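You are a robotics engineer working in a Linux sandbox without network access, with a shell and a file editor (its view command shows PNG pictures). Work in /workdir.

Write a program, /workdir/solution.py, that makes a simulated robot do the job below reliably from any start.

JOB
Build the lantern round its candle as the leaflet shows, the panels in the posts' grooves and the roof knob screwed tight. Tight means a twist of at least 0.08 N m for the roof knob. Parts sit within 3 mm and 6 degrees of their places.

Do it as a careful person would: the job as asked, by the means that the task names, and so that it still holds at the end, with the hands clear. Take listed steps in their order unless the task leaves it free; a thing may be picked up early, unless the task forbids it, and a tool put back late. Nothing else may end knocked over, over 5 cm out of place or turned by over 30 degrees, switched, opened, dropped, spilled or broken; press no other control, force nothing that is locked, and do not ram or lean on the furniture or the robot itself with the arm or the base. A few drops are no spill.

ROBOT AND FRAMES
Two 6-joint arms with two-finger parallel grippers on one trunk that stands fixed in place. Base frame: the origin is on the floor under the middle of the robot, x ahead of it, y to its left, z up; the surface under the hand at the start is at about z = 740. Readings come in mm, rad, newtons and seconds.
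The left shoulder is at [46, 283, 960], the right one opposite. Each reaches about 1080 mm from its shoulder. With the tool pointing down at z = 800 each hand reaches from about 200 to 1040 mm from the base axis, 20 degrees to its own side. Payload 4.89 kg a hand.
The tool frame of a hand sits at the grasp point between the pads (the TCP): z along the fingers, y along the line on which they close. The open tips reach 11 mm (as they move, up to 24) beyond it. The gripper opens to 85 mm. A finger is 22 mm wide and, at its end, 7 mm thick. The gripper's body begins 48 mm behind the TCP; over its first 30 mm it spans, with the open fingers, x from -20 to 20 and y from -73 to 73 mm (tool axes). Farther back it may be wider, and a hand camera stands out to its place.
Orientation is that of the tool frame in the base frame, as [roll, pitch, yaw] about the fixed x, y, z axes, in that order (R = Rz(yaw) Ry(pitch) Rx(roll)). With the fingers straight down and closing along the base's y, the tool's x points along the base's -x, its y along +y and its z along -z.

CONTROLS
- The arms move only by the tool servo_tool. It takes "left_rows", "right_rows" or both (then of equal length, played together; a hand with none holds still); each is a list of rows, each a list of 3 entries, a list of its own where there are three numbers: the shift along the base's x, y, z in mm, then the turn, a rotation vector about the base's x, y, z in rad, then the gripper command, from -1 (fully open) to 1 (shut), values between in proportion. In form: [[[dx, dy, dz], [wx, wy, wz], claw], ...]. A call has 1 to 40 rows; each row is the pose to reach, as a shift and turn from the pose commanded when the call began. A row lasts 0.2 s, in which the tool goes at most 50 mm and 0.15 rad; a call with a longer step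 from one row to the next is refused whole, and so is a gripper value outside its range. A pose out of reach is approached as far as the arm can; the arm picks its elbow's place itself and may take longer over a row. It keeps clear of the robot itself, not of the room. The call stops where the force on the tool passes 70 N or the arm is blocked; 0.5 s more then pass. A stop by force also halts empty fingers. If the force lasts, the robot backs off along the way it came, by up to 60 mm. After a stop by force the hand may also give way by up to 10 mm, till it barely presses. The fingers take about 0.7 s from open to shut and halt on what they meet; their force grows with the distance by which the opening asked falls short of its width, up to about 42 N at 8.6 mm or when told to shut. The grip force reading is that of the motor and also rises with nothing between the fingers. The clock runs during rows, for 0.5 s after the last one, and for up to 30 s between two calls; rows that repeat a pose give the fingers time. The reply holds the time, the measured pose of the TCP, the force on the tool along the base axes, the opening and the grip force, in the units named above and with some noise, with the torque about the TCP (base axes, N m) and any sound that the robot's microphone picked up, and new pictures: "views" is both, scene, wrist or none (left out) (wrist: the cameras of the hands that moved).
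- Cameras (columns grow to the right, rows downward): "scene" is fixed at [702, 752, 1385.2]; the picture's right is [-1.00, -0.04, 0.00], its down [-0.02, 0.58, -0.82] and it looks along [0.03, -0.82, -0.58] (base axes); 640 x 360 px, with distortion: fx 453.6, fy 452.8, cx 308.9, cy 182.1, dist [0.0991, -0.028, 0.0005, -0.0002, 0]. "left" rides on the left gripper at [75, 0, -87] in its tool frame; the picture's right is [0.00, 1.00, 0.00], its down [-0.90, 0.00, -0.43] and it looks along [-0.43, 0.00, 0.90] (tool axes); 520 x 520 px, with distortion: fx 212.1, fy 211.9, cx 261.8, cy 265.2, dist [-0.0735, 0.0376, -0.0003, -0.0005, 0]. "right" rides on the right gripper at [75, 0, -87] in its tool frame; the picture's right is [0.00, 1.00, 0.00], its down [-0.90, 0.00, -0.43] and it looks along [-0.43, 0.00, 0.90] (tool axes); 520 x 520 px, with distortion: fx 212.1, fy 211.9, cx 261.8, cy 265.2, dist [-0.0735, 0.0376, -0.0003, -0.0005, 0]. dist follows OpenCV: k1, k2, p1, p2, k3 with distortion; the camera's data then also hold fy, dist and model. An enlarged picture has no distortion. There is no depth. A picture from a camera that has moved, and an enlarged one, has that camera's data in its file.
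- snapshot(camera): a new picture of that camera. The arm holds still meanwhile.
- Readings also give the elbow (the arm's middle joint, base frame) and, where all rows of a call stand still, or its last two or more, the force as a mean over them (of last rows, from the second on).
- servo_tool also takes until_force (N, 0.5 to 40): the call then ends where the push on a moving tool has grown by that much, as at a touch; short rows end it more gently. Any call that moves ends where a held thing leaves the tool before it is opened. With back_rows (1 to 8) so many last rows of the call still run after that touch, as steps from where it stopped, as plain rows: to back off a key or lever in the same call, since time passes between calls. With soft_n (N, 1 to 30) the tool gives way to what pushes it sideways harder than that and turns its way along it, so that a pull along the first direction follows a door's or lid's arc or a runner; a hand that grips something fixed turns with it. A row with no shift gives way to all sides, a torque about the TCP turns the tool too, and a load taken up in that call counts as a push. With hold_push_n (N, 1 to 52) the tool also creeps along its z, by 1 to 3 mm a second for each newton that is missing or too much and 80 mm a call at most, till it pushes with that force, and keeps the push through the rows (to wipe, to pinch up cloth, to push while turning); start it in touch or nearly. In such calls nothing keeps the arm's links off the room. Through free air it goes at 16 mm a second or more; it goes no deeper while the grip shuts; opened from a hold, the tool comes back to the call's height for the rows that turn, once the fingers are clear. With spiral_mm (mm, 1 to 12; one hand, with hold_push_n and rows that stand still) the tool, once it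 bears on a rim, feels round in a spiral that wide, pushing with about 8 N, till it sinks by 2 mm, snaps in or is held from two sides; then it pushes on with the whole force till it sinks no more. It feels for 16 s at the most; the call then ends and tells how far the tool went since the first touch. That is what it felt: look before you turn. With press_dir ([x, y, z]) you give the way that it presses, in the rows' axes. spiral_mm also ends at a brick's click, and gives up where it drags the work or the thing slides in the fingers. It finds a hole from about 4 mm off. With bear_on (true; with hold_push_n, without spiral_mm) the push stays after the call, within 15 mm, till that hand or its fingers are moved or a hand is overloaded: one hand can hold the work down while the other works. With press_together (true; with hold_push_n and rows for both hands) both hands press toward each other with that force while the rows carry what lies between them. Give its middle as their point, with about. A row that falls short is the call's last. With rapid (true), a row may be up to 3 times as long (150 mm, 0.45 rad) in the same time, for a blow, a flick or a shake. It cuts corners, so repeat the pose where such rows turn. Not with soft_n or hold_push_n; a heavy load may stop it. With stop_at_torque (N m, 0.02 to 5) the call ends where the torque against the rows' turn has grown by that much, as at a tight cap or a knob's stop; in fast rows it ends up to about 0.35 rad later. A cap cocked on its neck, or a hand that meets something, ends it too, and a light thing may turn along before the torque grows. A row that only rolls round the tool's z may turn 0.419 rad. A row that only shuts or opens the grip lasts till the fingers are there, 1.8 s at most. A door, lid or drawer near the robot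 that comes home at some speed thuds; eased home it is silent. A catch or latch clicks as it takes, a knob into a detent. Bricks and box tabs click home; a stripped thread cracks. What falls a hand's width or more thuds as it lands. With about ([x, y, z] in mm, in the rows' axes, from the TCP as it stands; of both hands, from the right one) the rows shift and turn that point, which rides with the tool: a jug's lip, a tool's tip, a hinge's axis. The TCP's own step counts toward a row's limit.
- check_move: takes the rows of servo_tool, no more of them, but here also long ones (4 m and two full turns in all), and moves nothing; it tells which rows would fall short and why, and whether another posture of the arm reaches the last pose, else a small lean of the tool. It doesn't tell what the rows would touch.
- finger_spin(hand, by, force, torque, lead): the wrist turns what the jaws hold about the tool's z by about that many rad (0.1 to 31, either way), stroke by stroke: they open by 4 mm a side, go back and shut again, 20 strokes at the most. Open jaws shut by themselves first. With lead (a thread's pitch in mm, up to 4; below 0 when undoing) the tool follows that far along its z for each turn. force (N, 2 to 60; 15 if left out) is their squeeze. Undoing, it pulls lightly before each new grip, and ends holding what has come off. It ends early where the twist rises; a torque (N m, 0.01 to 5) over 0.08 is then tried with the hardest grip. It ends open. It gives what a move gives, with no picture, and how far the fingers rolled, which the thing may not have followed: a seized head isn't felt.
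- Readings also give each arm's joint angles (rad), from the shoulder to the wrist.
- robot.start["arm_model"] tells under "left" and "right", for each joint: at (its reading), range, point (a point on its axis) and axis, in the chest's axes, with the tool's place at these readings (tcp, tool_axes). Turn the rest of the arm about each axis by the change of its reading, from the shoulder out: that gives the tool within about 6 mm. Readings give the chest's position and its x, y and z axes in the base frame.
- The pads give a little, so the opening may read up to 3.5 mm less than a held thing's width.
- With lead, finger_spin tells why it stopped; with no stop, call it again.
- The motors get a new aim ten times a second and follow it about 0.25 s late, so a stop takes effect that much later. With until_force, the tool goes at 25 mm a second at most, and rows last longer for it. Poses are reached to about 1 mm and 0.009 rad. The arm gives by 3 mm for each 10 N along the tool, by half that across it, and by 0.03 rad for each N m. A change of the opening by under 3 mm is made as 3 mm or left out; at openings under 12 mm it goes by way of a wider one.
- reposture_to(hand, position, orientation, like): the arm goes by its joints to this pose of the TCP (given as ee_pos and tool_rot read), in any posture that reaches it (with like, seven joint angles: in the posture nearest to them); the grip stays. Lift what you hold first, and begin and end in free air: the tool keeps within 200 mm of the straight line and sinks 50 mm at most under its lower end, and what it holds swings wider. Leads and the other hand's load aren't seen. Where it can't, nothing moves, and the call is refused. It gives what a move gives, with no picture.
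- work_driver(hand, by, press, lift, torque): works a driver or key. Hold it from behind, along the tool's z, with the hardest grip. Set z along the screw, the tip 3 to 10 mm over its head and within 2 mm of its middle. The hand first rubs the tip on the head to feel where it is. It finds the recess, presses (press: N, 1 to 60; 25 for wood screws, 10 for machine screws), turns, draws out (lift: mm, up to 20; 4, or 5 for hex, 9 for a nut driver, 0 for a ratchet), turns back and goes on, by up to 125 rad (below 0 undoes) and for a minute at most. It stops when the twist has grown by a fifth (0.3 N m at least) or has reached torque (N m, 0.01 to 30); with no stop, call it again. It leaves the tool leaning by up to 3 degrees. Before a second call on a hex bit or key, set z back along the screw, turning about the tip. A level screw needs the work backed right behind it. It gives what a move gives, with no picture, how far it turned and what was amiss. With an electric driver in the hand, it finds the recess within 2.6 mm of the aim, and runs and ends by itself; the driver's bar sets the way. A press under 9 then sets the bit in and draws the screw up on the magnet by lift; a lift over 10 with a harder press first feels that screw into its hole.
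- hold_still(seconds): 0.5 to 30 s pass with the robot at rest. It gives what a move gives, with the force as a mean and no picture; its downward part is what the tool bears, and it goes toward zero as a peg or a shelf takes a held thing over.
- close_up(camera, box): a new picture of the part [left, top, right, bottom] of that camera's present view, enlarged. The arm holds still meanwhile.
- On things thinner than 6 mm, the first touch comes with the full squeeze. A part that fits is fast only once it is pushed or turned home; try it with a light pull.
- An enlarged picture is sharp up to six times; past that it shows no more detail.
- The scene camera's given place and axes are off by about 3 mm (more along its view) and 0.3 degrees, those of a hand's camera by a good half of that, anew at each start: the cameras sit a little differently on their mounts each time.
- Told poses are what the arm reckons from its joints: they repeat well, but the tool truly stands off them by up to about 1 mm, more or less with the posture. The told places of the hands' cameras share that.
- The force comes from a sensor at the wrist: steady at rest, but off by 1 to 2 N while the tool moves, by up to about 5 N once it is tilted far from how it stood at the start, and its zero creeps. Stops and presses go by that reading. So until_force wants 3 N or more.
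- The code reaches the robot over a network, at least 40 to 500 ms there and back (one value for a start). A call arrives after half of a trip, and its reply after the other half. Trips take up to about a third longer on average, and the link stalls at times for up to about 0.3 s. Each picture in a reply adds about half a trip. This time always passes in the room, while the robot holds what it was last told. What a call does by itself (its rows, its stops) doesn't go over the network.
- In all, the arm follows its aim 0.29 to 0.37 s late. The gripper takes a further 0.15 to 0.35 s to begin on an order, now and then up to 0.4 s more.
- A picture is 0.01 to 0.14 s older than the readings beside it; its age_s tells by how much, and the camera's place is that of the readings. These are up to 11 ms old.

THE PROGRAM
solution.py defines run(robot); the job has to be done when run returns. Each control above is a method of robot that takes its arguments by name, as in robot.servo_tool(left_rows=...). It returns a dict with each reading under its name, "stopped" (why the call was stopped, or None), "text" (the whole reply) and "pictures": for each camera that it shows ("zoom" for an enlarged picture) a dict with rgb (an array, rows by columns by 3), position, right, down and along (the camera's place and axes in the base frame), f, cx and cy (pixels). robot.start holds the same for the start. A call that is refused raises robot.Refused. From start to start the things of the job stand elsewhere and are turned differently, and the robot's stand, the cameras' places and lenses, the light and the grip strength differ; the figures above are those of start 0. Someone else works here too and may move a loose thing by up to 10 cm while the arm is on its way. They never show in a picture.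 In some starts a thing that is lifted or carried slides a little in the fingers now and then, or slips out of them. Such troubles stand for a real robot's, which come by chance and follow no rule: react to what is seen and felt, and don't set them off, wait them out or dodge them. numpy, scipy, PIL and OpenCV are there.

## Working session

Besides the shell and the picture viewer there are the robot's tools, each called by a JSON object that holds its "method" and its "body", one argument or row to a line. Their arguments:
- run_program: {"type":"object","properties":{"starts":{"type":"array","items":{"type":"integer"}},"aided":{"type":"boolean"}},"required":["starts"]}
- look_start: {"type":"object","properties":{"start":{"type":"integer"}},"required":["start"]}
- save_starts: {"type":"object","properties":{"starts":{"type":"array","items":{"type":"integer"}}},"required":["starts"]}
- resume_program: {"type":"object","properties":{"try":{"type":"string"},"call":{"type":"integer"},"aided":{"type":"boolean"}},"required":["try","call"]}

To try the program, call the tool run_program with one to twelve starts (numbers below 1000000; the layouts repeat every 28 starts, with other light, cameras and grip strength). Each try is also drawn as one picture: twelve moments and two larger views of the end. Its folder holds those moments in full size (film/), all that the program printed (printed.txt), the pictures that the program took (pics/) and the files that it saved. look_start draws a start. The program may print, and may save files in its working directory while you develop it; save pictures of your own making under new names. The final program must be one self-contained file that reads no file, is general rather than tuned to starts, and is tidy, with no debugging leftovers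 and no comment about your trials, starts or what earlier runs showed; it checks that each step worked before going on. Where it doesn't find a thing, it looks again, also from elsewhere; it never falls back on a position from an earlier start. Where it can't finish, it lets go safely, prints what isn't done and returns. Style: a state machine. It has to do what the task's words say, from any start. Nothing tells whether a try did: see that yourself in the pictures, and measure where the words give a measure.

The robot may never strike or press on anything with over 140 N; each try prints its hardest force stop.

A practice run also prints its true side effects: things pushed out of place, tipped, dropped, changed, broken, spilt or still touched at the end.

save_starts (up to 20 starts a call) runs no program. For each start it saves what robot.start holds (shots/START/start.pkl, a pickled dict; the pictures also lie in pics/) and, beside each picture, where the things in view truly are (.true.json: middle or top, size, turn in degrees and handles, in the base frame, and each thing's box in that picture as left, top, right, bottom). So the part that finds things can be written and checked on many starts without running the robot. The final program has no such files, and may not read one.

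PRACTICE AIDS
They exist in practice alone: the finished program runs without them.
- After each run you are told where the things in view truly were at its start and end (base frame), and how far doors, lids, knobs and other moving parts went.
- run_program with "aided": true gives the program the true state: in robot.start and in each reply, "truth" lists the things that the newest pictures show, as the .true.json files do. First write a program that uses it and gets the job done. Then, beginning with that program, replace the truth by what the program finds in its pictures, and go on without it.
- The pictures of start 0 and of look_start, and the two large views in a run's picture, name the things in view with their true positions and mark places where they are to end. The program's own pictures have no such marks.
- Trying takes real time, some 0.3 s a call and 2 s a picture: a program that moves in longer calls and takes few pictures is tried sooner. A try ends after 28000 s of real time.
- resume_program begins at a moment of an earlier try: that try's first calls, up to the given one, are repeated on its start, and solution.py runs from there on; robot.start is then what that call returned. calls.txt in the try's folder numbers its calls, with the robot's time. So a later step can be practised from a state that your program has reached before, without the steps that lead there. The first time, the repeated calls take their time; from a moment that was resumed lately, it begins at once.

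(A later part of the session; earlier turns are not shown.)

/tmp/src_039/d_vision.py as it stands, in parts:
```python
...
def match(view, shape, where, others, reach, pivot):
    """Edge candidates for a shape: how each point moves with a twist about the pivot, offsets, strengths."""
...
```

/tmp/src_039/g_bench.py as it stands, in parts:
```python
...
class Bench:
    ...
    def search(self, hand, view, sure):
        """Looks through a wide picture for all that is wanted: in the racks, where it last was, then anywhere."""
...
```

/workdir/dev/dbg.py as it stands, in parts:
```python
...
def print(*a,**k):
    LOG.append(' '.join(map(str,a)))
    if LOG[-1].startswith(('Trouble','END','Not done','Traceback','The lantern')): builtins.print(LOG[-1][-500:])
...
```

```bash
cd /workdir; cat src/f_ways.py; cat dev/dbg.py dev/res.py dev/build.sh dev/stop_one.py dev/lib.py dev/x11.py
```

```text
# ---------------------------------------------------------------------------------------------
# Finding ways and grips
# ---------------------------------------------------------------------------------------------

MARGIN = 30.0          # a gap smaller than this begins to cost
SAG = 22.0             # a load is given this much room to slide down in the fingers
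BARRED = 1000.0        # the cost from which a pose is out of the question


def price(gaps, margin=MARGIN):
    return 12 * (np.clip(margin - gaps, 0, margin) / margin) ** 3 + np.where(gaps < 0.5, BARRED * (1.5 - gaps), 0)


def risk(hand, tools, obstacles, width=None):
    """The cost, per mm of way, of each tool pose. A load's sagged twin adds to it, but bars nothing."""
    slack, roll, arm, radii = hand.posture(tools)
    balls = gripper_balls(hand.width if width is None else width)
    skin = carry(hand.grip, hand.load.shape.skin) if hand.load else np.zeros((0, 3))
    points = np.r_[skin - SAG * hand.grip[:3, 2], skin, balls[:, :3]] if hand.load else balls[:, :3]
    centres = np.concatenate([points @ tools[:, :3, :3].transpose(0, 2, 1) + place_of(tools)[:, None], arm], axis=1)
    radii = np.r_[np.zeros(2 * len(skin)), balls[:, 3], radii]
    least = np.where(np.arange(len(radii)) < len(skin), 1.0, -np.inf)
    low, high = centres.min(axis=0) - radii[:, None] - MARGIN, centres.max(axis=0) + radii[:, None] + MARGIN
    cost = price(slack + 2, 23.0) + 2 * np.maximum(np.abs(roll) - 1.7, 0) ** 2 + 0.05 * roll ** 2
    for shape, where in obstacles:
        corners = carry(where, shape.corners)
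        near = ((low < corners.max(axis=0)) & (high > corners.min(axis=0))).all(axis=1)
        if near.any():
            gaps = shape.gap(carry(inverse(where), centres[:, near]), radii[near], MARGIN)
            cost += price(np.maximum(gaps, least[near]).min(axis=1))
    return cost


def distance(start, end):
    return length(place_of(end) - place_of(start)) + 120 * length(turn_between(start, end))


def stopovers(hand, start, goal):
    """Poses by way of which a route may go."""
    nodes = [shifted(end, way * far) for end in (start, goal) for far in (25, 60, 110, 170, 230)
             for way in (Z, -end[:3, 2])[:1 + (end[2, 2] > -0.99)]]
    a, b = place_of(start), place_of(goal)
    stances = [start, goal, tool_pose((0, 0, 0), 0, 15 * DEG)]
    for share, back, height in itertools.product((0, 0.5, 1), (0, 90, 200), (-50, 30, 110)):
        at = a + share * (b - a)
        at[2] = max(a[2], b[2], 1000) + height
        at -= back * unit((at - hand.shoulder) * (1, 1, 0))
        nodes += [shifted(stance, at - place_of(stance)) for stance in stances]
    return np.array(nodes)


def route(hand, goal, obstacles):
    """The cheapest chain of straight moves to a pose, each with its highest risk."""
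    nodes = np.r_[[hand.aimed, goal], stopovers(hand, hand.aimed, goal)]
    risks = risk(hand, nodes, obstacles)
    limit = max(BARRED, 1.2 * risks[0])
    if risks[1] >= BARRED:
        raise NoWay(f"the {hand.side} hand has no room where it is to go")
    nodes = nodes[risks < limit]
    spans = distance(nodes[:, None].repeat(len(nodes), 1).reshape(-1, 4, 4),
                     np.tile(nodes, (len(nodes), 1, 1))).reshape(len(nodes), -1)
    toll = 120 + 8 * np.minimum(risks[risks < limit], 12)
    costs, tried = spans + toll, {}
    for _ in range(600):
        total, before = dijkstra(costs, indices=0, return_predecessors=True)
        if not np.isfinite(total[1]):
            break
        chain = [1]
        while chain[0] != 0:
            chain.insert(0, before[chain[0]])
        hops = list(zip(chain, chain[1:]))
        if all(hop in tried for hop in hops):
            return [(nodes[j], tried[i, j]) for i, j in hops]
        for i, j in set(hops) - set(tried):
            count = math.ceil(spans[i, j] / 8) + 1
            along = risk(hand, between(nodes[i], nodes[j], (np.arange(count) + 0.5) / count), obstacles)
            barred = along >= np.where(np.arange(count) < 3 * (i == 0), limit, BARRED)
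            costs[i, j] += np.inf if barred.any() else np.minimum(along, 30).mean() * spans[i, j]
            tried[i, j] = along.max()
    raise NoWay(f"the {hand.side} hand finds no way")


def raised(hand, tools, height):
    """Tool poses moved up; at the end of the reach also tipped, about the load's foot, to stay within it."""
    foot = pose(place_of(hand.grip)) if hand.load else pose()
    poses = shifted(tools, height * Z).reshape(-1, 4, 4) @ foot
    axes = np.cross(unit((place_of(poses) - hand.shoulder) * (1, 1, 0)), Z)
    for _ in range(int(height // 8)):
        short = hand.posture(poses @ inverse(foot))[0] < 5
        poses[:, :3, :3] = Rotation.from_rotvec(axes * DEG * short[:, None]).as_matrix() @ poses[:, :3, :3]
    return (poses @ inverse(foot)).reshape(tools.shape)


def grip_costs(hand, kind, grips, where, obstacles, lift):
    """What each grip costs on a thing at this pose: open round it, open above it, and lifting it."""
    tools = (where @ grips).reshape(-1, 4, 4)
    costs = risk(hand, tools, obstacles, kind.opening) + risk(hand, raised(hand, tools, lift), obstacles, kind.width)
    for share in 0.4, 1.0:
        costs += risk(hand, raised(hand, tools, share * kind.rise), obstacles + [(kind.shape, where)], kind.opening)
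    return 6 * costs.reshape(grips.shape[:2])


@dataclasses.dataclass(order=True)
class Plan:
    """How a part is carried to its seat, or to a depot on the board where it is gripped anew.

    Its two grips are alike but for a turn that leaves the part the same.
    """

    cost: float
    hand: Hand = dataclasses.field(compare=False)
    part: Thing = dataclasses.field(compare=False)
    hold: int = dataclasses.field(compare=False)
    pick_grip: np.ndarray = dataclasses.field(compare=False)
    place_grip: np.ndarray = dataclasses.field(compare=False)
    tip: float = dataclasses.field(compare=False, default=0.0)
    depot: np.ndarray = dataclasses.field(compare=False, default=None)


def best_plan(hand, part, grips, pick_costs, place_costs, **more):
    totals = pick_costs.min(axis=1) + place_costs.min(axis=1)
    hold = np.argmin(totals)
    pick_grip, place_grip = (grips[hold, np.argmin(costs[hold])] for costs in (pick_costs, place_costs))
    return Plan(totals[hold], hand, part, hold, pick_grip, place_grip, **more)


# ---- development hooks ----
import pickle, time, traceback, sys
np.set_printoptions(precision=2,suppress=True,linewidth=200)
NPIC=[0]; NCALL=[0]; NOW=[0.0]; T0=time.time()
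def fmt(T): return f'{place_of(T)} y{yaw_of(T)/DEG:.1f} t{(T[:2,2]/DEG).round(1)}'
def tp(T):
    y=T[:3,1]; yaw=math.atan2(-y[0],y[1]); R=pose(turn=-yaw*Z)@T
    return f'{place_of(T).round(1)} yaw {yaw/DEG:.0f} lean {math.atan2(R[0,2],-R[2,2])/DEG:.0f}'
def keep(v,name,width=85): pickle.dump((v.rgb.astype('u1'),v.camera,v.f,v.centre,v.tool,width),open(name+'.pkl','wb'))
TRUTH=[None]
NAMES={'lantern base':BASE,'top frame':FRAME,'lantern roof':ROOF,'candle dish':DISH,'pillar candle':CANDLE,'cupola dome':DOME,'roof knob':KNOB,'corner post':POST,'crossed panel':PANEL}
SEEN={}
def true_report(bench):
    T=TRUTH[0]; TRUTH[0]=None
    if not T: return
    T=T['things'] if isinstance(T,dict) else T
    for t in T:
        k=NAMES.get(t['name']); mine=[m for m in bench.things if m.kind is k]
        if not mine: continue
        m=min(mine,key=lambda m:length(carry(m.where,m.shape.middle)-t['centre'])); d=vec(*t['centre'])-carry(m.where,m.shape.middle)
        dy=0 if k.sides==ROUND else wrap(t['yaw']*DEG-yaw_of(m.where),QUARTER)/DEG
        if any(h.load is m for h in bench.hands) or length(d)>1.6 or abs(dy)>1.6 or abs(t['tilt']-tilt_of(m.where)/DEG)>1.5:
            key=(id(m),tuple(t['centre']),t['tilt'],tuple(d.round()))
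            if key not in SEEN: print(f"        TRUE {k.name} {t['centre']} yaw {t['yaw']} tilt {t['tilt']} | off {d.round(1)} {dy:.1f} mine tilt {tilt_of(m.where)/DEG:.1f}")
            SEEN[key]=1
class Counting:
    def __init__(s,robot): s.r=robot; s.start=robot.start; s.Refused=robot.Refused
    def __getattr__(s,name):
        def call(**k):
            NCALL[0]+=1; reply=getattr(s.r,name)(**k); NOW[0]=reply.get('time_s',NOW[0]); TRUTH[0]=reply.get('truth') or TRUTH[0]; return reply
        return call
_read=Hand.read
def read(self,reply):
    _read(self,reply); self.force=vec(*reply[self.side+'_wrist_force']); self.torque=vec(*reply[self.side+'_ft_torque']); self.squeeze=reply[self.side+'_finger_force']
    extra=[l for l in reply['text'].split('\n') if l and not l.startswith(('left_','right_','time_s','chest','left joints','right joints','stops so')) and 'changed by as much as was asked' not in l]
    if extra: print('      >>',NOW[0],extra)
Hand.read=read
LAST=[None]
def flush(bench):
    if LAST[0] is None: return
    v,n,width=LAST[0]; LAST[0]=None; true_report(bench)
    im=cv2.resize(v.rgb.astype('u1'),None,fx=1.5,fy=1.5,interpolation=cv2.INTER_CUBIC)
    for k,t in enumerate(bench.things):
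        if not v.inside(v.project(carry(t.where,t.shape.skin))[0]).any(): continue
        for u,w in v.trace(t.shape,t.where,bench.shapes(t))[1]: cv2.circle(im,(int((1.5*u+.25)*16),int((1.5*w+.25)*16)),11,[(0,255,0),(0,255,255),(255,255,0),(255,0,255)][k%4],-1,cv2.LINE_AA,4)
    cv2.imwrite(f'v{n:03d}.jpg',im[...,::-1],[1,88])
    pickle.dump((v.rgb.astype('u1'),v.camera,v.f,v.centre,v.tool,width,[(t.kind.name,t.where) for t in bench.things]),open(f'v{n:03d}.pkl','wb'))
BENCH=[None]
_look=Hand.look
def look(self,*a,**k):
    flush(BENCH[0]); v=_look(self,*a,**k); NPIC[0]+=1; LAST[0]=v,NPIC[0],self.width; v.n=NPIC[0]; return v
Hand.look=look
_shift=Hand.shift
def shift(self,sh,turn=(0,0,0),step=40.0,**o):
    flush(BENCH[0]); _shift(self,sh,turn,step,**o)
    if o and self.load is not None and sh[2]<0:
        b=BUILDER[0]; g=b.bench.goal(b.seat)
        print(f'      feel {-sh[2]:.1f} {"STOP" if self.stopped else "free"} rel {fmt(inverse(g)@self.load.where)} F{self.force} T{self.torque}')
    elif o and self.stopped: print('      stop',tp(self.tool),self.force)
Hand.shift=shift
_locate=locate
def locate(view,shape,guess,freedom,others=(),pivot=None):
    w,s=_locate(view,shape,guess,freedom,others,pivot)
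    name=next((k.name for k in KIT+(BOARD,) if k.shape is shape),'top' if shape is POST_TOP else 'lantern' if shape.high[0]>80 and shape.high[1]>80 else 'stocked').replace(' ','_'); c=carry(guess,shape.middle) if pivot is None else pivot
    print(f'    v{view.n:03d} {name} {s:.2f} n{freedom.shape[1]} d{carry(w@inverse(guess),c)-c} r{(turn_between(guess,w)/DEG).round(1)} at {fmt(w)}')
    return w,s
_fs=Bench.fit_stance
def fs(self,view,kind,guess,others):
    w,s=_fs(self,view,kind,guess,others); print(f'    v{view.n:03d} stance {s:.2f} tilt {tilt_of(w)/DEG:.0f} heading {math.atan2(w[1,2],w[0,2])/DEG:.0f} middle {carry(w,kind.shape.middle)}'); return w,s
Bench.fit_stance=fs
_cal=Bench.calibrate
def cal(self,hand):
    _cal(self,hand); d=inverse(CAMERA_MOUNT)@hand.mount; print('  calibrated',hand.side,place_of(d),turn_between(np.eye(4),d)/DEG,hand.offset,fmt(self.base.where))
Bench.calibrate=cal
BUILDER=[None]
def snapshot(b):
    B=b.bench; ix=lambda t: B.things.index(t) if t in B.things else None
    return dict(things=[(t.kind.name,t.where) for t in B.things],lost=[ix(t) for t in B.lost],board=B.board,seats=[ix(s.thing) for s in B.seats],
        hands=[dict({k:v for k,v in vars(h).items() if k not in('robot','load','lens')},load=ix(h.load),lens=dict(h.lens,rgb=np.zeros((520,0)))) for h in B.hands],
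        hand=B.hands.index(b.hand),seat=b.seat and B.seats.index(b.seat),part=ix(b.part),
        rest={k:v for k,v in vars(b).items() if k not in('robot','bench','hand','seat','part','plan','shunned','missed') and not callable(v)},plan=b.plan and (b.plan.hold,b.plan.pick_grip,b.plan.place_grip,b.plan.tip,b.plan.depot),npic=NPIC[0],ncall=NCALL[0])
def restore(robot,d):
    hs=[]
    def init(self,robot,side):
        vars(self).update(d['hands'][side=='right']); self.robot=robot
    Hand.__init__=init
    b=Builder(robot); B=b.bench; kinds={k.name:k for k in KIT+(BOARD,)}
    B.things=[Thing(kinds[n],w) for n,w in d['things']]; th=lambda i: None if i is None else B.things[i]
    B.lost=[th(i) for i in d['lost']]; B.board=d['board']; B.room+=[(s,B.board) for s in SURROUNDINGS]
    for s,i in zip(B.seats,d['seats']): s.thing=th(i)
    for h in B.hands: h.load=th(h.load)
    b.hand=None if d['hand'] is None else B.hands[d['hand']]; b.seat=None if d['seat'] is None else B.seats[d['seat']]; b.part=th(d['part']); vars(b).update(d['rest'])
    if d.get('plan'): b.plan=Plan(0,b.hand,b.part,*(d['plan'] if len(d['plan'])==5 else d['plan'][1:]))
    NPIC[0]=d['npic']; NCALL[0]=d['ncall']
    return b
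STATES=[n for n in ('begin','survey','choose','view_seat','sight','pick','bring','sound','enter','lower','tighten','release','inspect','recover','park','give_up','set_down') if hasattr(Builder,n)]
SNAPS={}; STOP_AT=None; RESUME=None
def traced(name,f):
    def state(self):
        flush(self.bench); SNAPS[NCALL[0]]=dict(snapshot(self),state=name) if NCALL[0] not in SNAPS else SNAPS[NCALL[0]]
        if STOP_AT and STOP_AT(self,name): return None
        head=f'[{NCALL[0]} t{NOW[0]:.0f} r{time.time()-T0:.0f}] {name}'
        if name=='view_seat': print('='*20,self.part.kind.name,self.hand.side,tp(self.part.where@self.plan.place_grip),'->',tp(self.bench.goal(self.seat)@self.plan.place_grip))
        if name=='sight' and self.plan.depot is not None: print('='*20,self.part.kind.name,'REGRIP',self.hand.side,round(self.plan.cost),tp(self.part.where@self.plan.place_grip),'->',tp(self.plan.depot@self.plan.place_grip),'tilt',round(tilt_of(self.part.where)/DEG),round(tilt_of(self.plan.depot)/DEG))
        print(head)
        try: return f(self)
        except Trouble: raise
        except Exception: print(traceback.format_exc()); raise
    state.__name__=name
    return state
for n in STATES: setattr(Builder,n,traced(n,getattr(Builder,n)))
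import builtins
LOG=[]
def print(*a,**k):
    LOG.append(' '.join(map(str,a)))
    if LOG[-1].startswith(('Trouble','END','Not done','Traceback','The lantern')): builtins.print(LOG[-1][-500:])
def run(robot):
    robot=Counting(robot)
    b=restore(robot,RESUME) if RESUME else Builder(robot)
    if RESUME: b.begin=getattr(b,RESUME['state'])
    BUILDER[0]=b; BENCH[0]=b.bench
    try: b.run()
    except Exception: print(traceback.format_exc())
    flush(b.bench); pickle.dump(SNAPS,open('snaps.pkl','wb'))
    print('END',NCALL[0],'calls',NPIC[0],'pics',f't{NOW[0]:.0f} r{time.time()-T0:.0f}','built',len(b.bench.built))
    open('log.txt','w').write('\n'.join(LOG)+'\n')
import sys,pickle,base64
S=pickle.load(open(f'/workdir/runs/{sys.argv[1]}/snaps.pkl','rb')); d=S[int(sys.argv[2])]; print(d['state'])
open('/workdir/dev/_res.py','w').write('import base64\nRESUME=pickle.loads(base64.b64decode(%r))\n'%base64.b64encode(pickle.dumps(d)))
#!/bin/bash
cd /workdir; cat src/[a-z]_*.py > solution.py; for f in "$@"; do cat dev/$f >> solution.py; done; python3 -m py_compile solution.py
_N0=[None]
def STOP_AT(b,name):
    n=len(b.bench.built)
    if _N0[0] is None: _N0[0]=n
    return n>_N0[0]
import sys,pickle,glob,time,os,json
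exec(''.join(open(f).read() for f in sorted(glob.glob('/workdir/src/[a-z]_*.py'))))
np.set_printoptions(precision=2,suppress=True,linewidth=190)
def loadv(f,width=85):
    d=pickle.load(open(f,'rb'))
    if isinstance(d,dict): d=d['rgb'],camera_pose(d),d['f'],(d['cx'],d['cy']),camera_pose(d)@inverse(CAMERA_MOUNT)
    rgb,cam,fo,c,tool=d[:5]
    if len(d)>5: width=d[5]
    return View(dict(rgb=rgb,f=fo,cx=c[0],cy=c[1]),tool,inverse(tool)@cam,[(gripper_shape(width),tool)])
def drawv(view,items,name,k=1.5):
    im=cv2.resize(view.rgb.astype('u1'),None,fx=k,fy=k,interpolation=cv2.INTER_CUBIC)
    for j,(sh,w) in enumerate(items):
        for u,v in view.trace(sh,w,[i for i in items if i[1] is not w])[1]: cv2.circle(im,(int((k*u+k/2-.5)*16),int((k*v+k/2-.5)*16)),12,[(0,255,0),(0,255,255),(255,255,0),(255,0,255)][j%4],-1,cv2.LINE_AA,4)
    cv2.imwrite(name,im[...,::-1])
def line(v,W,a,b,thr=6,tag=''):
    from scipy.ndimage import gaussian_filter1d as g1
    from scipy.signal import find_peaks
    a=vec(*a);b=vec(*b);L=np.linalg.norm(b-a);P=a+np.arange(0,L,.05)[:,None]*(b-a)/L
    val=lookup(cv2.GaussianBlur(v.image,(0,0),.8),v.project(carry(W,P))[0])
    g=np.linalg.norm(g1(val,3,axis=0,order=1),axis=1)*20;k,_=find_peaks(g,prominence=thr);ax=np.argmax(abs(b-a))
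    print(tag,'xyz'[ax],' '.join(f'{P[i,ax]:.2f}({g[i]:.0f})' for i in k))
def fmt(T): return f'{place_of(T)} yaw {yaw_of(T)/DEG:.2f} tilt {T[:2,2]/DEG}'
class FakeRobot:
    class Refused(Exception): pass
    def __init__(s,n): s.start=pickle.load(open(f'/workdir/shots/{n}/start.pkl','rb'))
NAMES={'lantern base':BASE,'top frame':FRAME,'lantern roof':ROOF,'candle dish':DISH,'pillar candle':CANDLE,'cupola dome':DOME,'roof knob':KNOB,'corner post':POST,'crossed panel':PANEL,'lantern work board':BOARD}
def true_things(n):
    th={}
    for c in ['scene','left','right']:
        for t in json.load(open(f'/workdir/shots/{n}/pics/000_{c}.true.json'))['things']:
            if t['name'] in NAMES: th[(t['name'],tuple(t['centre']))]=t
    fr=[t for t in th.values() if t['name']=='top frame'][0]['centre']; b=vec(fr[0]+57,fr[1]-192,0)
    out=[Thing(BOARD,pose(b+(10,0,749))),Thing(BASE,pose(b+(0,0,749)))]
    out+=[Thing(POST,pose(b+(x,y,753),w*DEG*Z)) for x,y,w in[(77,162,180),(77,228,-90),(143,162,-90),(143,228,0)]]
    out+=[Thing(PANEL,pose(b+(x,365,753),QUARTER*Z)) for x in(-5,45,95,145)]
    for t in th.values():
        k=NAMES[t['name']]
        if k in(BOARD,BASE,POST,PANEL): continue
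        w=pose((*t['centre'][:2],749),wrap(t['yaw']*DEG,QUARTER)*Z)
        if t['tilt']: w=pose(t['centre'],t['tilt']*DEG*Y)@pose(-8*Z)
        out.append(Thing(k,w))
    return out
from lib import *
def load_state(run,call):
    S=pickle.load(open(f'/workdir/runs/{run}/snaps.pkl','rb')); d=S[call]
    def init(self,robot,side): vars(self).update(d['hands'][side=='right']); self.robot=robot
    Hand.__init__=init
    b=Builder(None); B=b.bench; kinds={k.name:k for k in KIT+(BOARD,)}
    B.things=[Thing(kinds[n],w) for n,w in d['things']]; th=lambda i: None if i is None else B.things[i]
    B.lost=[th(i) for i in d['lost']]; B.board=d['board']; B.room+=[(s,B.board) for s in SURROUNDINGS]
    for s,i in zip(B.seats,d['seats']): s.thing=th(i)
    for h in B.hands: h.load=th(h.load)
    b.hand=B.hands[d['hand']]; b.seat=None if d['seat'] is None else B.seats[d['seat']]; b.part=th(d['part']); vars(b).update(d['rest'])
    if d.get('plan'): b.plan=Plan(0,b.hand,b.part,*(d['plan'] if len(d['plan'])==5 else d['plan'][1:]))
    return b
def tp(T):
    y=T[:3,1]; yaw=math.atan2(-y[0],y[1]); R=pose(turn=-yaw*Z)@T
    return f'{place_of(T).round(1)} yaw {yaw/DEG:.0f} lean {math.atan2(R[0,2],-R[2,2])/DEG:.0f}'
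if __name__=='__main__':
  for call in 597,821:
    b=load_state('026_start109',call); h=b.hand; h.width=44.5
    g=raised(h,b.part.where@b.plan.place_grip,KNOB.rise); print(tp(h.aimed),tp(g))
    obs=b.bench.obstacles(h)
    print(risk(h,np.array([shifted(g,z*Z) for z in range(-35,260,15)]),obs).round())
    for sh,w in obs:
        r=risk(h,np.array([shifted(g,z*Z) for z in range(-35,260,15)]),[(sh,w)])
        if r.max()>9: print(place_of(w),r.round())
    try: print([(tp(a),r) for a,r in route(h,g,obs)])
    except NoWay as e: print(e)
```

```bash
cd /workdir/runs; ls | tail -30; grep -n "^\[" 039_start150/log.txt | sed -n 25,70p; awk '/^\[19[0-9] /,/^\[2[3-9][0-9] /' 039_start150/log.txt | cut -c1-200 | head -120
```

```text
034_start130
034_start131
034_start132
035_start124
036_start124
037_start133
037_start134
037_start135
037_start136
037_start137
037_start138
037_start139
037_start140
037_start141
037_start142
037_start143
037_start144
038_start134
039_start145
039_start146
039_start147
039_start148
039_start149
039_start150
039_start151
039_start152
039_start153
039_start154
039_start155
039_start156
226:[109 t216 r468] bring
233:[112 t222 r477] sound
242:[117 t232 r490] enter
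254:[121 t239 r500] lower
257:[123 t243 r507] release
264:[126 t247 r512] choose
265:[126 t247 r512] choose
267:[126 t247 r512] view_seat
270:[130 t255 r521] sight
276:[134 t260 r532] pick
286:[142 t274 r551] bring
292:[146 t285 r567] sound
301:[151 t295 r578] enter
312:[155 t303 r591] lower
315:[157 t306 r596] release
322:[160 t310 r601] choose
323:[160 t310 r601] choose
325:[160 t310 r602] view_seat
328:[163 t315 r607] sight
334:[166 t319 r614] pick
343:[174 t333 r626] bring
349:[177 t339 r637] sound
358:[182 t349 r653] enter
369:[186 t357 r668] lower
372:[188 t361 r675] release
379:[191 t364 r681] choose
380:[191 t364 r681] choose
382:[191 t364 r682] view_seat
385:[195 t370 r690] sight
391:[199 t376 r698] pick
401:[207 t390 r718] bring
404:[208 t395 r725] recover
405:[208 t395 r725] release
406:[210 t399 r728] survey
2251:[307 t850 r1952] choose
2253:[307 t850 r1952] recover
2254:[307 t850 r1952] survey
4068:[399 t1277 r2659] choose
4070:[399 t1277 r2659] recover
4071:[399 t1277 r2659] survey
5884:[489 t1646 r3147] choose
5886:[489 t1646 r3147] recover
5887:[489 t1646 r3147] survey
7683:[578 t2007 r3643] choose
7685:[578 t2007 r3643] recover
7686:[578 t2007 r3643] survey
[191 t364 r681] choose
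[191 t364 r681] choose
==================== post left [914.9 260.2 886.6] yaw -0 lean 10 -> [713.4 -25.4 894.6] yaw -0 lean 10
[191 t364 r682] view_seat
    v073 lantern 0.85 n3 d[-0.16  0.17  0.  ] r[ 0.   0.  -0.2] at [773.54  32.52 749.  ] y-0.2 t[0. 0.]
    v073 lantern 0.95 n4 d[ 0.47  0.18 -0.97] r[ 0.   0.  -0.2] at [774.19  32.51 748.03] y-0.3 t[0. 0.]
[195 t370 r690] sight
    v074 post 0.89 n3 d[0.14 0.56 0.  ] r[-0.  0.  0.] at [917.17 260.8  753.  ] y-0.1 t[-0.  0.]
    v074 top 0.89 n3 d[-0.27  0.01  0.  ] r[ 0.  -0.  -0.1] at [916.9  260.81 753.  ] y-0.2 t[-0.  0.]
    v074 top 0.71 n3 d[-0.45  0.02  0.  ] r[ 0. -0. -0.] at [916.72 260.82 753.  ] y89.9 t[-0.  0.]
    v074 top 0.57 n3 d[-0.36 -0.03  0.  ] r[ 0.  -0.  -0.2] at [916.8  260.77 753.  ] y179.7 t[-0.  0.]
    v074 top 0.72 n3 d[-0.19 -0.03 -0.  ] r[ 0.  -0.  -0.2] at [916.98 260.77 753.  ] y-90.2 t[-0.  0.]
[199 t376 r698] pick
    v076 post 0.98 n3 d[ 0.14 -0.22  0.  ] r[-0.  -0.   0.2] at [917.31 260.58 753.  ] y0.1 t[-0. -0.]
    v076 top 0.97 n3 d[-0.31  0.03  0.  ] r[ 0.  -0.  -0.6] at [917.   260.61 753.  ] y-0.5 t[-0.  0.]
    v076 top 0.77 n3 d[-0.29  0.03  0.  ] r[ 0.  -0.  -0.5] at [917.02 260.61 753.  ] y89.6 t[-0.  0.]
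    v076 top 0.63 n3 d[-0.37 -0.01  0.  ] r[ 0.  -0.  -0.5] at [916.94 260.57 753.  ] y179.6 t[-0.  0.]
    v076 top 0.81 n3 d[-0.39 -0.01  0.  ] r[ 0.  -0.  -0.5] at [916.92 260.57 753.  ] y-90.4 t[-0.  0.]
    v077 post 0.80 n3 d[0.07 0.15 0.  ] r[-0.  0.  0.] at [917.45 260.22 780.4 ] y0.1 t[0.1 0.1]
    v077 post 0.80 n3 d[0.07 0.15 0.  ] r[-0.  0. -0.] at [917.45 260.22 780.4 ] y0.1 t[0.1 0.1]
    v077 post 0.80 n4 d[ 0.88  0.15 12.08] r[-0.   0.3  0. ] at [917.69 260.22 779.68] y0.1 t[0.3 0.1]
    v077 post 0.82 n4 d[ 1.12  0.16 11.89] r[-0.   0.4  0. ] at [917.75 260.22 779.49] y0.1 t[0.4 0.1]
[207 t390 r718] bring
      >> 394.9 ['stopped in row 6 (left hand): the held thing left the tool; the commanded pose is now the measured one']
Trouble: the post has left the fingers
[208 t395 r725] recover
[208 t395 r725] release
[210 t399 r728] survey
    v079 lantern 0.84 n3 d[1.11 2.05 0.  ] r[0.  0.  0.5] at [774.73  34.56 749.  ] y0.3 t[0. 0.]
    v080 post_rack 0.87 n3 d[0.42 3.01 0.  ] r[0.  0.  0.5] at [884.4  230.23 749.  ] y0.2 t[0. 0.]
    v081 post 0.15 n3 d[-3.63 -4.31  0.  ] r[0.  0.  0.2] at [847.9  192.78 753.  ] y-179.5 t[0. 0.]
    v081 top 0.20 n3 d[ 0.08 -0.02  0.  ] r[ 0.   0.  -0.2] at [847.99 192.75 753.  ] y-179.7 t[0. 0.]
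    v081 top 0.26 n3 d[ 0.09 -0.05  0.  ] r[ 0.   0.  -0.1] at [848.   192.73 753.  ] y-89.6 t[0. 0.]
    v081 top 0.22 n3 d[ 0.1  -0.07  0.  ] r[ 0.   0.  -0.2] at [848.   192.71 753.  ] y0.3 t[0. 0.]
    v081 top 0.18 n3 d[0.1 0.  0. ] r[ 0.   0.  -0.3] at [848.01 192.78 753.  ] y90.2 t[0. 0.]
    v082 post 0.24 n3 d[-5.68  6.55  0.  ] r[ 0.   0.  -0.9] at [911.86 203.92 753.  ] y-90.6 t[0. 0.]
    v082 top 0.12 n3 d[-0.52 -0.06  0.  ] r[0.  0.  0.5] at [911.33 203.86 753.  ] y-90.2 t[0. 0.]
    v082 top 0.09 n3 d[-0.5  0.2  0. ] r[ 0.   0.  -0.4] at [911.36 204.12 753.  ] y-1.0 t[0. 0.]
    v082 top 0.07 n3 d[ 0.3  -0.02  0.  ] r[0.  0.  0.1] at [912.16 203.9  753.  ] y89.5 t[0. 0.]
    v082 top 0.10 n3 d[0.08 0.13 0.  ] r[0. 0. 0.] at [911.93 204.05 753.  ] y179.4 t[0. 0.]
    v083 post 0.19 n3 d[ 2.24 -6.36  0.  ] r[ 0.  0. -1.] at [853.5  256.73 753.  ] y89.3 t[0. 0.]
    v083 top 0.39 n3 d[-0.17  1.91  0.  ] r[0.  0.  0.9] at [853.33 258.64 753.  ] y90.2 t[0. 0.]
    v083 top 0.42 n3 d[-0.15  0.49  0.  ] r[0. 0. 1.] at [853.36 257.22 753.  ] y-179.7 t[0. 0.]
    v083 top 0.41 n3 d[1.43 0.48 0.  ] r[0.  0.  0.9] at [854.94 257.21 753.  ] y-89.8 t[0. 0.]
    v083 top 0.41 n3 d[1.44 0.2  0.  ] r[0.  0.  0.6] at [854.94 256.93 753.  ] y-0.1 t[0. 0.]
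    v084 post 0.43 n3 d[-6.98  2.43  0.  ] r[ 0.   0.  -6.5] at [910.27 265.8  753.  ] y-6.3 t[0. 0.]
    v084 top 0.06 n3 d[-0.01 -0.11  0.  ] r[0.  0.  0.5] at [910.27 265.69 753.  ] y-5.8 t[0. 0.]
    v084 top 0.07 n3 d[-0.06 -0.18  0.  ] r[0.  0.  0.7] at [910.21 265.62 753.  ] y84.4 t[0. 0.]
    v084 top 0.09 n3 d[-1.    0.09  0.  ] r[ 0.   0.  -0.1] at [909.27 265.89 753.  ] y173.7 t[0. 0.]
    v084 top 0.08 n3 d[-0.98  0.08  0.  ] r[ 0.   0.  -0.1] at [909.29 265.89 753.  ] y-96.3 t[0. 0.]
    v085 post 0.33 n3 d[-2.3   4.24  0.  ] r[ 0.   0.  -5.2] at [875.16 208.05 749.  ] y-5.3 t[0. 0.]
    v085 top 0.08 n3 d[0.09 0.22 0.  ] r[0.  0.  0.7] at [875.25 208.27 749.  ] y-4.6 t[0. 0.]
    v085 top 0.08 n3 d[ 0.59 -0.67  0.  ] r[ 0.   0.  -0.7] at [875.75 207.38 749.  ] y84.1 t[0. 0.]
    v085 top 0.06 n3 d[0.43 0.05 0.  ] r[0.  0.  0.3] at [875.59 208.1  749.  ] y175.1 t[0. 0.]
    v085 top 0.08 n3 d[-0.63 -0.03 -0.  ] r[ 0.   0.  -0.5] at [874.53 208.02 749.  ] y-95.8 t[0. 0.]
    v078 post 0.35 n3 d[0.17 0.04 0.  ] r[ 0.   0.  -3.1] at [798.17 141.23 749.  ] y3.3 t[0. 0.]
    v078 top 0.65 n3 d[-0.28  0.15  0.  ] r[ 0.  0. -2.] at [797.9  141.37 749.  ] y1.3 t[0. 0.]
    v078 top 0.64 n3 d[0.27 0.23 0.  ] r[ 0.  0. -1.] at [798.44 141.46 749.  ] y92.3 t[0. 0.]
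    v078 top 0.55 n3 d[0.31 0.76 0.  ] r[ 0.   0.  -1.2] at [798.48 141.99 749.  ] y-177.9 t[0. 0.]
    v078 top 0.59 n3 d[-0.34  0.56  0.  ] r[ 0.   0.  -2.2] at [797.83 141.79 749.  ] y-88.9 t[0. 0.]
    v078 post 0.33 n3 d[ 0.9  -5.67  0.  ] r[ 0.   0.  -9.6] at [850.9  141.52 749.  ] y-3.2 t[0. 0.]
    v078 top 0.64 n3 d[-0.15  0.01  0.  ] r[0.  0.  0.3] at [850.75 141.53 749.  ] y-2.9 t[0. 0.]
    v078 top 0.72 n3 d[0.54 0.11 0.  ] r[0.  0.  1.9] at [851.44 141.63 749.  ] y88.7 t[0. 0.]
    v078 top 0.68 n3 d[0.55 0.45 0.  ] r[0.  0.  2.2] at [851.45 141.96 749.  ] y178.9 t[0. 0.]
    v078 top 0.60 n3 d[-0.11  0.56  0.  ] r[0.  0.  1.3] at [850.79 142.08 749.  ] y-91.9 t[0. 0.]
    v078 post 0.38 n3 d[0.29 1.47 0.  ] r[ 0.   0.  -4.9] at [804.3  194.66 749.  ] y1.5 t[0. 0.]
    v078 top 0.62 n3 d[ 0.2  -0.11  0.  ] r[ 0.   0.  -0.2] at [804.5  194.55 749.  ] y1.3 t[0. 0.]
    v078 top 0.52 n3 d[0.4  0.05 0.  ] r[ 0.   0.  -0.6] at [804.7  194.71 749.  ] y91.0 t[0. 0.]
    v078 top 0.51 n3 d[0.49 0.47 0.  ] r[0.  0.  0.2] at [804.78 195.13 749.  ] y-178.3 t[0. 0.]
    v078 top 0.61 n3 d[0.18 0.34 0.  ] r[0.  0.  0.6] at [804.47 195.   749.  ] y-87.9 t[0. 0.]
    v078 post 0.32 n3 d[-2.18  2.65  0.  ] r[ 0.   0.  -4.4] at [917.83 123.84 749.  ] y-36.6 t[0. 0.]
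    v078 top 0.48 n3 d[ 0.22 -0.32  0.  ] r[0.  0.  0.2] at [918.05 123.52 749.  ] y-36.3 t[0. 0.]
    v078 top 0.51 n3 d[-0.29  0.12  0.  ] r[ 0.   0.  -0.5] at [917.54 123.97 749.  ] y53.0 t[0. 0.]
    v078 top 0.42 n3 d[-0.28  0.77  0.  ] r[ 0.   0.  -1.1] at [917.55 124.61 749.  ] y142.3 t[0. 0.]
    v078 top 0.40 n3 d[0.21 0.06 0.  ] r[ 0.   0.  -0.9] at [918.04 123.9  749.  ] y-127.5 t[0. 0.]
    v078 post 0.21 n3 d[0.33 1.66 0.  ] r[ 0.   0.  -6.2] at [668.33 122.85 749.  ] y0.2 t[0. 0.]
    v078 top 0.46 n3 d[-0.13  0.05  0.  ] r[ 0.  0. -1.] at [668.2 122.9 749. ] y-0.7 t[0. 0.]
    v078 top 0.37 n3 d[-0.16  0.1   0.  ] r[ 0.   0.  -0.9] at [668.17 122.95 749.  ] y89.3 t[0. 0.]
    v078 top 0.35 n3 d[-0.01  0.12  0.  ] r[ 0.   0.  -0.2] at [668.32 122.96 749.  ] y-179.9 t[0. 0.]
    v078 top 0.43 n3 d[-0.03  0.05  0.  ] r[ 0.   0.  -0.2] at [668.31 122.9  749.  ] y-90.0 t[0. 0.]
    v078 stocked 0.45 n3 d[ 18.72 -15.75   0.  ] r[ 0.   0.  11.1] at [816.18 108.05 749.  ] y-18.9 t[0. 0.]
    v078 stocked 0.58 n3 d[ 16.52 -18.19   0.  ] r[0.  0.  4.7] at [813.98 105.62 749.  ] y4.7 t[0. 0.]
    v078 stocked 0.49 n3 d[ 19.6  -17.73   0.  ] r[ 0.   0.  -5.3] at [817.06 106.07 749.  ] y24.7 t[0. 0.]
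    v078 stocked 0.30 n3 d[ 7.51 -3.39  0.  ] r[ 0.   0.  -6.4] at [804.97 160.41 749.  ] y-36.4 t[0. 0.]
    v078 stocked 0.40 n3 d[  0.05 -14.89   0.  ] r[ 0.   0.  -3.5] at [797.5  148.91 749.  ] y-3.5 t[0. 0.]
    v078 stocked 0.37 n3 d[-0.92 -8.88  0.  ] r[  0.    0.  -16.2] at [796.54 154.93 749.  ] y13.8 t[0. 0.]
    v078 stocked 0.32 n3 d[-1.22 -7.36  0.  ] r[0.  0.  8.3] at [796.24 196.44 749.  ] y-21.7 t[0. 0.]
    v078 stocked 0.43 n3 d[ 0.55 -9.09  0.  ] r[ 0.   0.  -1.4] at [798.01 194.71 749.  ] y-1.4 t[0. 0.]
    v078 stocked 0.33 n3 d[ 2.57 -6.57  0.  ] r[ 0.   0.  -9.4] at [800.03 197.24 749.  ] y20.6 t[0. 0.]
    v078 stocked 0.35 n3 d[-1.38  1.33  0.  ] r[0.  0.  1.4] at [796.08 245.13 749.  ] y-28.6 t[0. 0.]
    v078 stocked 0.32 n3 d[-9.62 -5.36  0.  ] r[0.  0.  1.7] at [787.84 238.44 749.  ] y1.7 t[0. 0.]
    v078 stocked 0.35 n3 d[7.22 0.42 0.  ] r[ 0.   0.  -2.3] at [804.68 244.22 749.  ] y27.7 t[0. 0.]
    v078 stocked 0.35 n3 d[18.05 -3.14  0.  ] r[0.  0.  2.4] at [815.51 280.66 749.  ] y-27.6 t[0. 0.]
    v078 stocked 0.37 n3 d[10.65 -9.02  0.  ] r[ 0.  0. -3.] at [808.11 274.78 749.  ] y-3.0 t[0. 0.]
    v078 stocked 0.29 n3 d[10.53 -7.72  0.  ] r[ 0.   0.  -6.8] at [807.99 276.09 749.  ] y23.2 t[0. 0.]
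    v078 stocked 0.44 n3 d[ 18.71 -21.9    0.  ] r[ 0.   0.  27.3] at [856.17 101.91 749.  ] y-2.7 t[0. 0.]
    v078 stocked 0.48 n3 d[18.63 -4.38  0.  ] r[ 0.   0.  -0.4] at [856.09 119.42 749.  ] y-0.4 t[0. 0.]
    v078 stocked 0.32 n3 d[ 16.6  -19.41   0.  ] r[0.  0.  1.2] at [854.06 104.4  749.  ] y31.2 t[0. 0.]
    v078 stocked 0.38 n3 d[18.41 11.78  0.  ] r[  0.    0.  -15.1] at [855.87 175.58 749.  ] y-45.1 t[0. 0.]
    v078 stocked 0.36 n3 d[14.15  0.87  0.  ] r[0.  0.  3.4] at [851.61 164.67 749.  ] y3.4 t[0. 0.]
    v078 stocked 0.36 n3 d[-8.24 16.73  0.  ] r[ 0.  0. 13.] at [829.22 180.54 749.  ] y43.0 t[0. 0.]
    v078 stocked 0.44 n3 d[16.16  0.29  0.  ] r[  0.    0.  -15.6] at [853.62 204.1  749.  ] y-45.6 t[0. 0.]
    v078 stocked 0.32 n3 d[-16.45  -8.53   0.  ] r[ 0.   0.  -1.3] at [821.01 195.27 749.  ] y-1.3 t[0. 0.]
    v078 stocked 0.44 n3 d[16.04  0.18  0.  ] r[ 0.   0.  14.3] at [853.5  203.98 749.  ] y44.3 t[0. 0.]
    v078 stocked 0.32 n3 d[ 20.38 -10.72   0.  ] r[0.  0.  8.4] at [857.84 233.09 749.  ] y-21.6 t[0. 0.]
    v078 stocked 0.37 n3 d[ 4.9  -0.08  0.  ] r[ 0.   0.  -0.9] at [842.36 243.73 749.  ] y-0.9 t[0. 0.]
    v078 stocked 0.52 n3 d[ 20.36 -15.59   0.  ] r[ 0.   0.  17.4] at [857.82 228.21 749.  ] y47.4 t[0. 0.]
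    v078 stocked 0.31 n3 d[ 2.44 -4.22  0.  ] r[0.  0.  1.9] at [839.9  279.58 749.  ] y-28.1 t[0. 0.]
    v078 stocked 0.37 n3 d[ -0.62 -19.77   0.  ] r[0.  0.  7.7] at [836.84 264.03 749.  ] y7.7 t[0. 0.]
    v078 stocked 0.41 n3 d[-7.51  4.19  0.  ] r[ 0.   0.  -6.3] at [829.95 287.99 749.  ] y23.7 t[0. 0.]
    v078 stocked 0.24 n3 d[-10.72 -17.5    0.  ] r[ 0.   0.  -9.6] at [866.74 106.3  749.  ] y-39.6 t[0. 0.]
    v078 stocked 0.28 n3 d[  0.81 -14.68   0.  ] r[0.  0.  0.4] at [878.27 109.13 749.  ] y0.4 t[0. 0.]
    v078 stocked 0.42 n3 d[-18.33 -23.47   0.  ] r[ 0.  0. -8.] at [859.13 100.34 749.  ] y22.0 t[0. 0.]
    v078 stocked 0.38 n3 d[-14.67  18.41   0.  ] r[  0.    0.  -14.9] at [862.79 182.21 749.  ] y-44.9 t[0. 0.]
    v078 stocked 0.33 n3 d[ 0.38 -6.19  0.  ] r[0.  0.  2.5] at [877.84 157.61 749.  ] y2.5 t[0. 0.]
    v078 stocked 0.31 n3 d[  2.7  -15.56   0.  ] r[ 0.   0.  -1.1] at [880.16 148.25 749.  ] y28.9 t[0. 0.]
    v078 stocked 0.52 n3 d[7.73 0.38 0.  ] r[  0.    0.  -15.7] at [885.19 204.18 749.  ] y-45.7 t[0. 0.]
    v078 stocked 0.71 n3 d[19.95 28.71  0.  ] r[0.  0.  2.2] at [897.4  232.52 749.  ] y2.2 t[0. 0.]
    v078 stocked 0.50 n3 d[-6.35 17.33  0.  ] r[ 0.   0.  14.2] at [871.11 221.13 749.  ] y44.2 t[0. 0.]
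    v078 stocked 0.51 n3 d[ 16.21 -20.27   0.  ] r[ 0.   0.  17.9] at [893.67 223.53 749.  ] y-12.1 t[0. 0.]
```

```bash
cd /workdir; cat dev/st4.py; cat > dev/st5.py <<'E'
import glob,re,sys,collections
rows=[]
for f in sorted(glob.glob('/workdir/runs/03[0479]_*/log.txt')+glob.glob('/workdir/runs/02[6-9]_*/log.txt')):
    cur=None
    for l in open(f):
        m=re.match(r'=+ (.+?) (left|right) \[(.*?)\] yaw (\S+) lean (\S+) -> \[(.*?)\] yaw (\S+) lean (\S+)',l)
        if m:
            cur=dict(run=f.split('/')[-2],kind=m[1],hand=m[2],at=m[6].split(),yaw=int(m[7]),lean=int(m[8]),pecks=0,lows=0,tr=[],st=None); rows.append(cur); continue
        if not cur: continue
        m=re.match(r'\[\d+ t\d+ r\d+\] (\w+)',l)
        if m: cur['st']=m[1]
        if l.startswith('      feel') and cur['st']=='enter' and re.search(r'feel 9.5',l): cur['pecks']+=1
        if l.startswith('      feel') and cur['st']=='lower': cur['lows']+=1
        if l.startswith('Trouble'): cur['tr'].append(l.strip()[9:])
g=collections.defaultdict(list)
for r in rows:
    if r['kind']=='panel' and r['pecks']: g[r['hand'],round(r['yaw']/45)*45,r['lean']//5*5].append(r)
for k,v in sorted(g.items()): print(k,len(v),collections.Counter(r['pecks'] for r in v).most_common(),[ (r['run'],r['tr'][:1]) for r in v if r['pecks']>5])
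for kind in 'dish','candle','post','top frame','roof','dome','knob':
    v=[r for r in rows if r['kind']==kind and r['pecks']]
    print(kind,len(v),sorted(collections.Counter(r['pecks'] for r in v).items()))
print(collections.Counter(t for r in rows for t in r['tr']).most_common())
E
python3 dev/st5.py
```

```text
import sys,re,glob,numpy as np
for run in sorted(sum([glob.glob('/workdir/runs/'+a) for a in sys.argv[1:]],[])):
    L=open(run+'/log.txt').read().split('\n'); st=None; out=[]; cur=None; fits={}
    def close():
        for (n,s),g in fits.items():
            k=int(np.argmax([x[0]-h for x,h in zip(g,(0,.05,.05,.12))]))
            if k or g[k][0]<.7: cur.append(f'<{s[0]}{n}:c{k} {g[0][0]:.2f}>{g[k][0]:.2f} r{np.linalg.norm(g[k][1]):.0f}>')
        fits.clear()
    for l in L:
        if l.startswith('===='): name=l.split()[1]; cur=['|'+name[:3]]; out.append(cur); first=None
        if l.startswith('['):
            if cur: close()
            st=l.split()[-1]; first=None
            if cur and st in('recover','set_down'): cur.append(st.upper())
        m=re.match(r'    v(\d+) (\S+) (\S+) n(\d) d\[(.*?)\] r\[(.*?)\]',l)
        if m and cur and m[2].startswith(name) and st in('pick','bring','sound','enter','lower') and not (m[2]=='top' and name!='top'):
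            first=first or m[1]
            if st!='pick' or m[1]!=first: fits.setdefault((m[1],st),[]).append((float(m[3]),np.array(m[6].split(),float)))
        m=re.match(r' +feel (\S+) (\S)\S+ rel \[(.*?)\]',l)
        if m:
            close(); z=float(m[3].split()[2]); depth={'pos':18,'pan':122,'kno':3.6}.get(name[:3],0)
            if st=='sound' and m[2]=='S' and abs(z-depth)>1.0: cur.append(f'snd{z-depth:.1f}')
            if st=='enter' and m[2]=='S' and z>2.2: cur.append(f'P{z:.0f}')
            if st=='lower' and m[2]=='S' and abs(z)>1.2: cur.append(f'L{z:.1f}')
    print(run[-11:],' '.join(' '.join(c) for c in out if len(c)>1))
('left', -90, 0) 37 [(2, 37)] []
('left', -90, 10) 14 [(2, 14)] []
('left', -90, 20) 5 [(2, 5)] []
('left', -90, 30) 23 [(2, 23)] []
('left', 0, 0) 16 [(2, 16)] []
('left', 0, 10) 37 [(2, 37)] []
('left', 0, 20) 33 [(2, 33)] []
('left', 90, -40) 1 [(2, 1)] []
('left', 90, -30) 4 [(2, 2), (5, 1), (36, 1)] [('039_start155', ['the panel does not come down on its seat'])]
('right', 0, 30) 5 [(2, 5)] []
('right', 90, 20) 6 [(2, 6)] []
dish 47 [(1, 44), (2, 3)]
candle 47 [(1, 47)]
post 190 [(1, 172), (2, 14), (3, 2), (4, 1), (9, 1)]
top frame 43 [(1, 43)]
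roof 43 [(1, 43)]
dome 43 [(1, 43)]
knob 47 [(1, 43), (44, 4)]
[('the panel is not to be found', 12), ('the post is not to be found', 11), ('the knob does not go in', 8), ('the right hand finds no way', 5), ('the roof has left the fingers', 4), ('the post has left the fingers', 3), ('the knob has left the fingers', 2), ('the dish has left the fingers', 2), ('the panel has left the fingers', 2), ('the panel does not come down on its seat', 2), ('the candle has left the fingers', 1), ('the dome has left the fingers', 1), ('the fingers have not closed on the panel', 1)]
```

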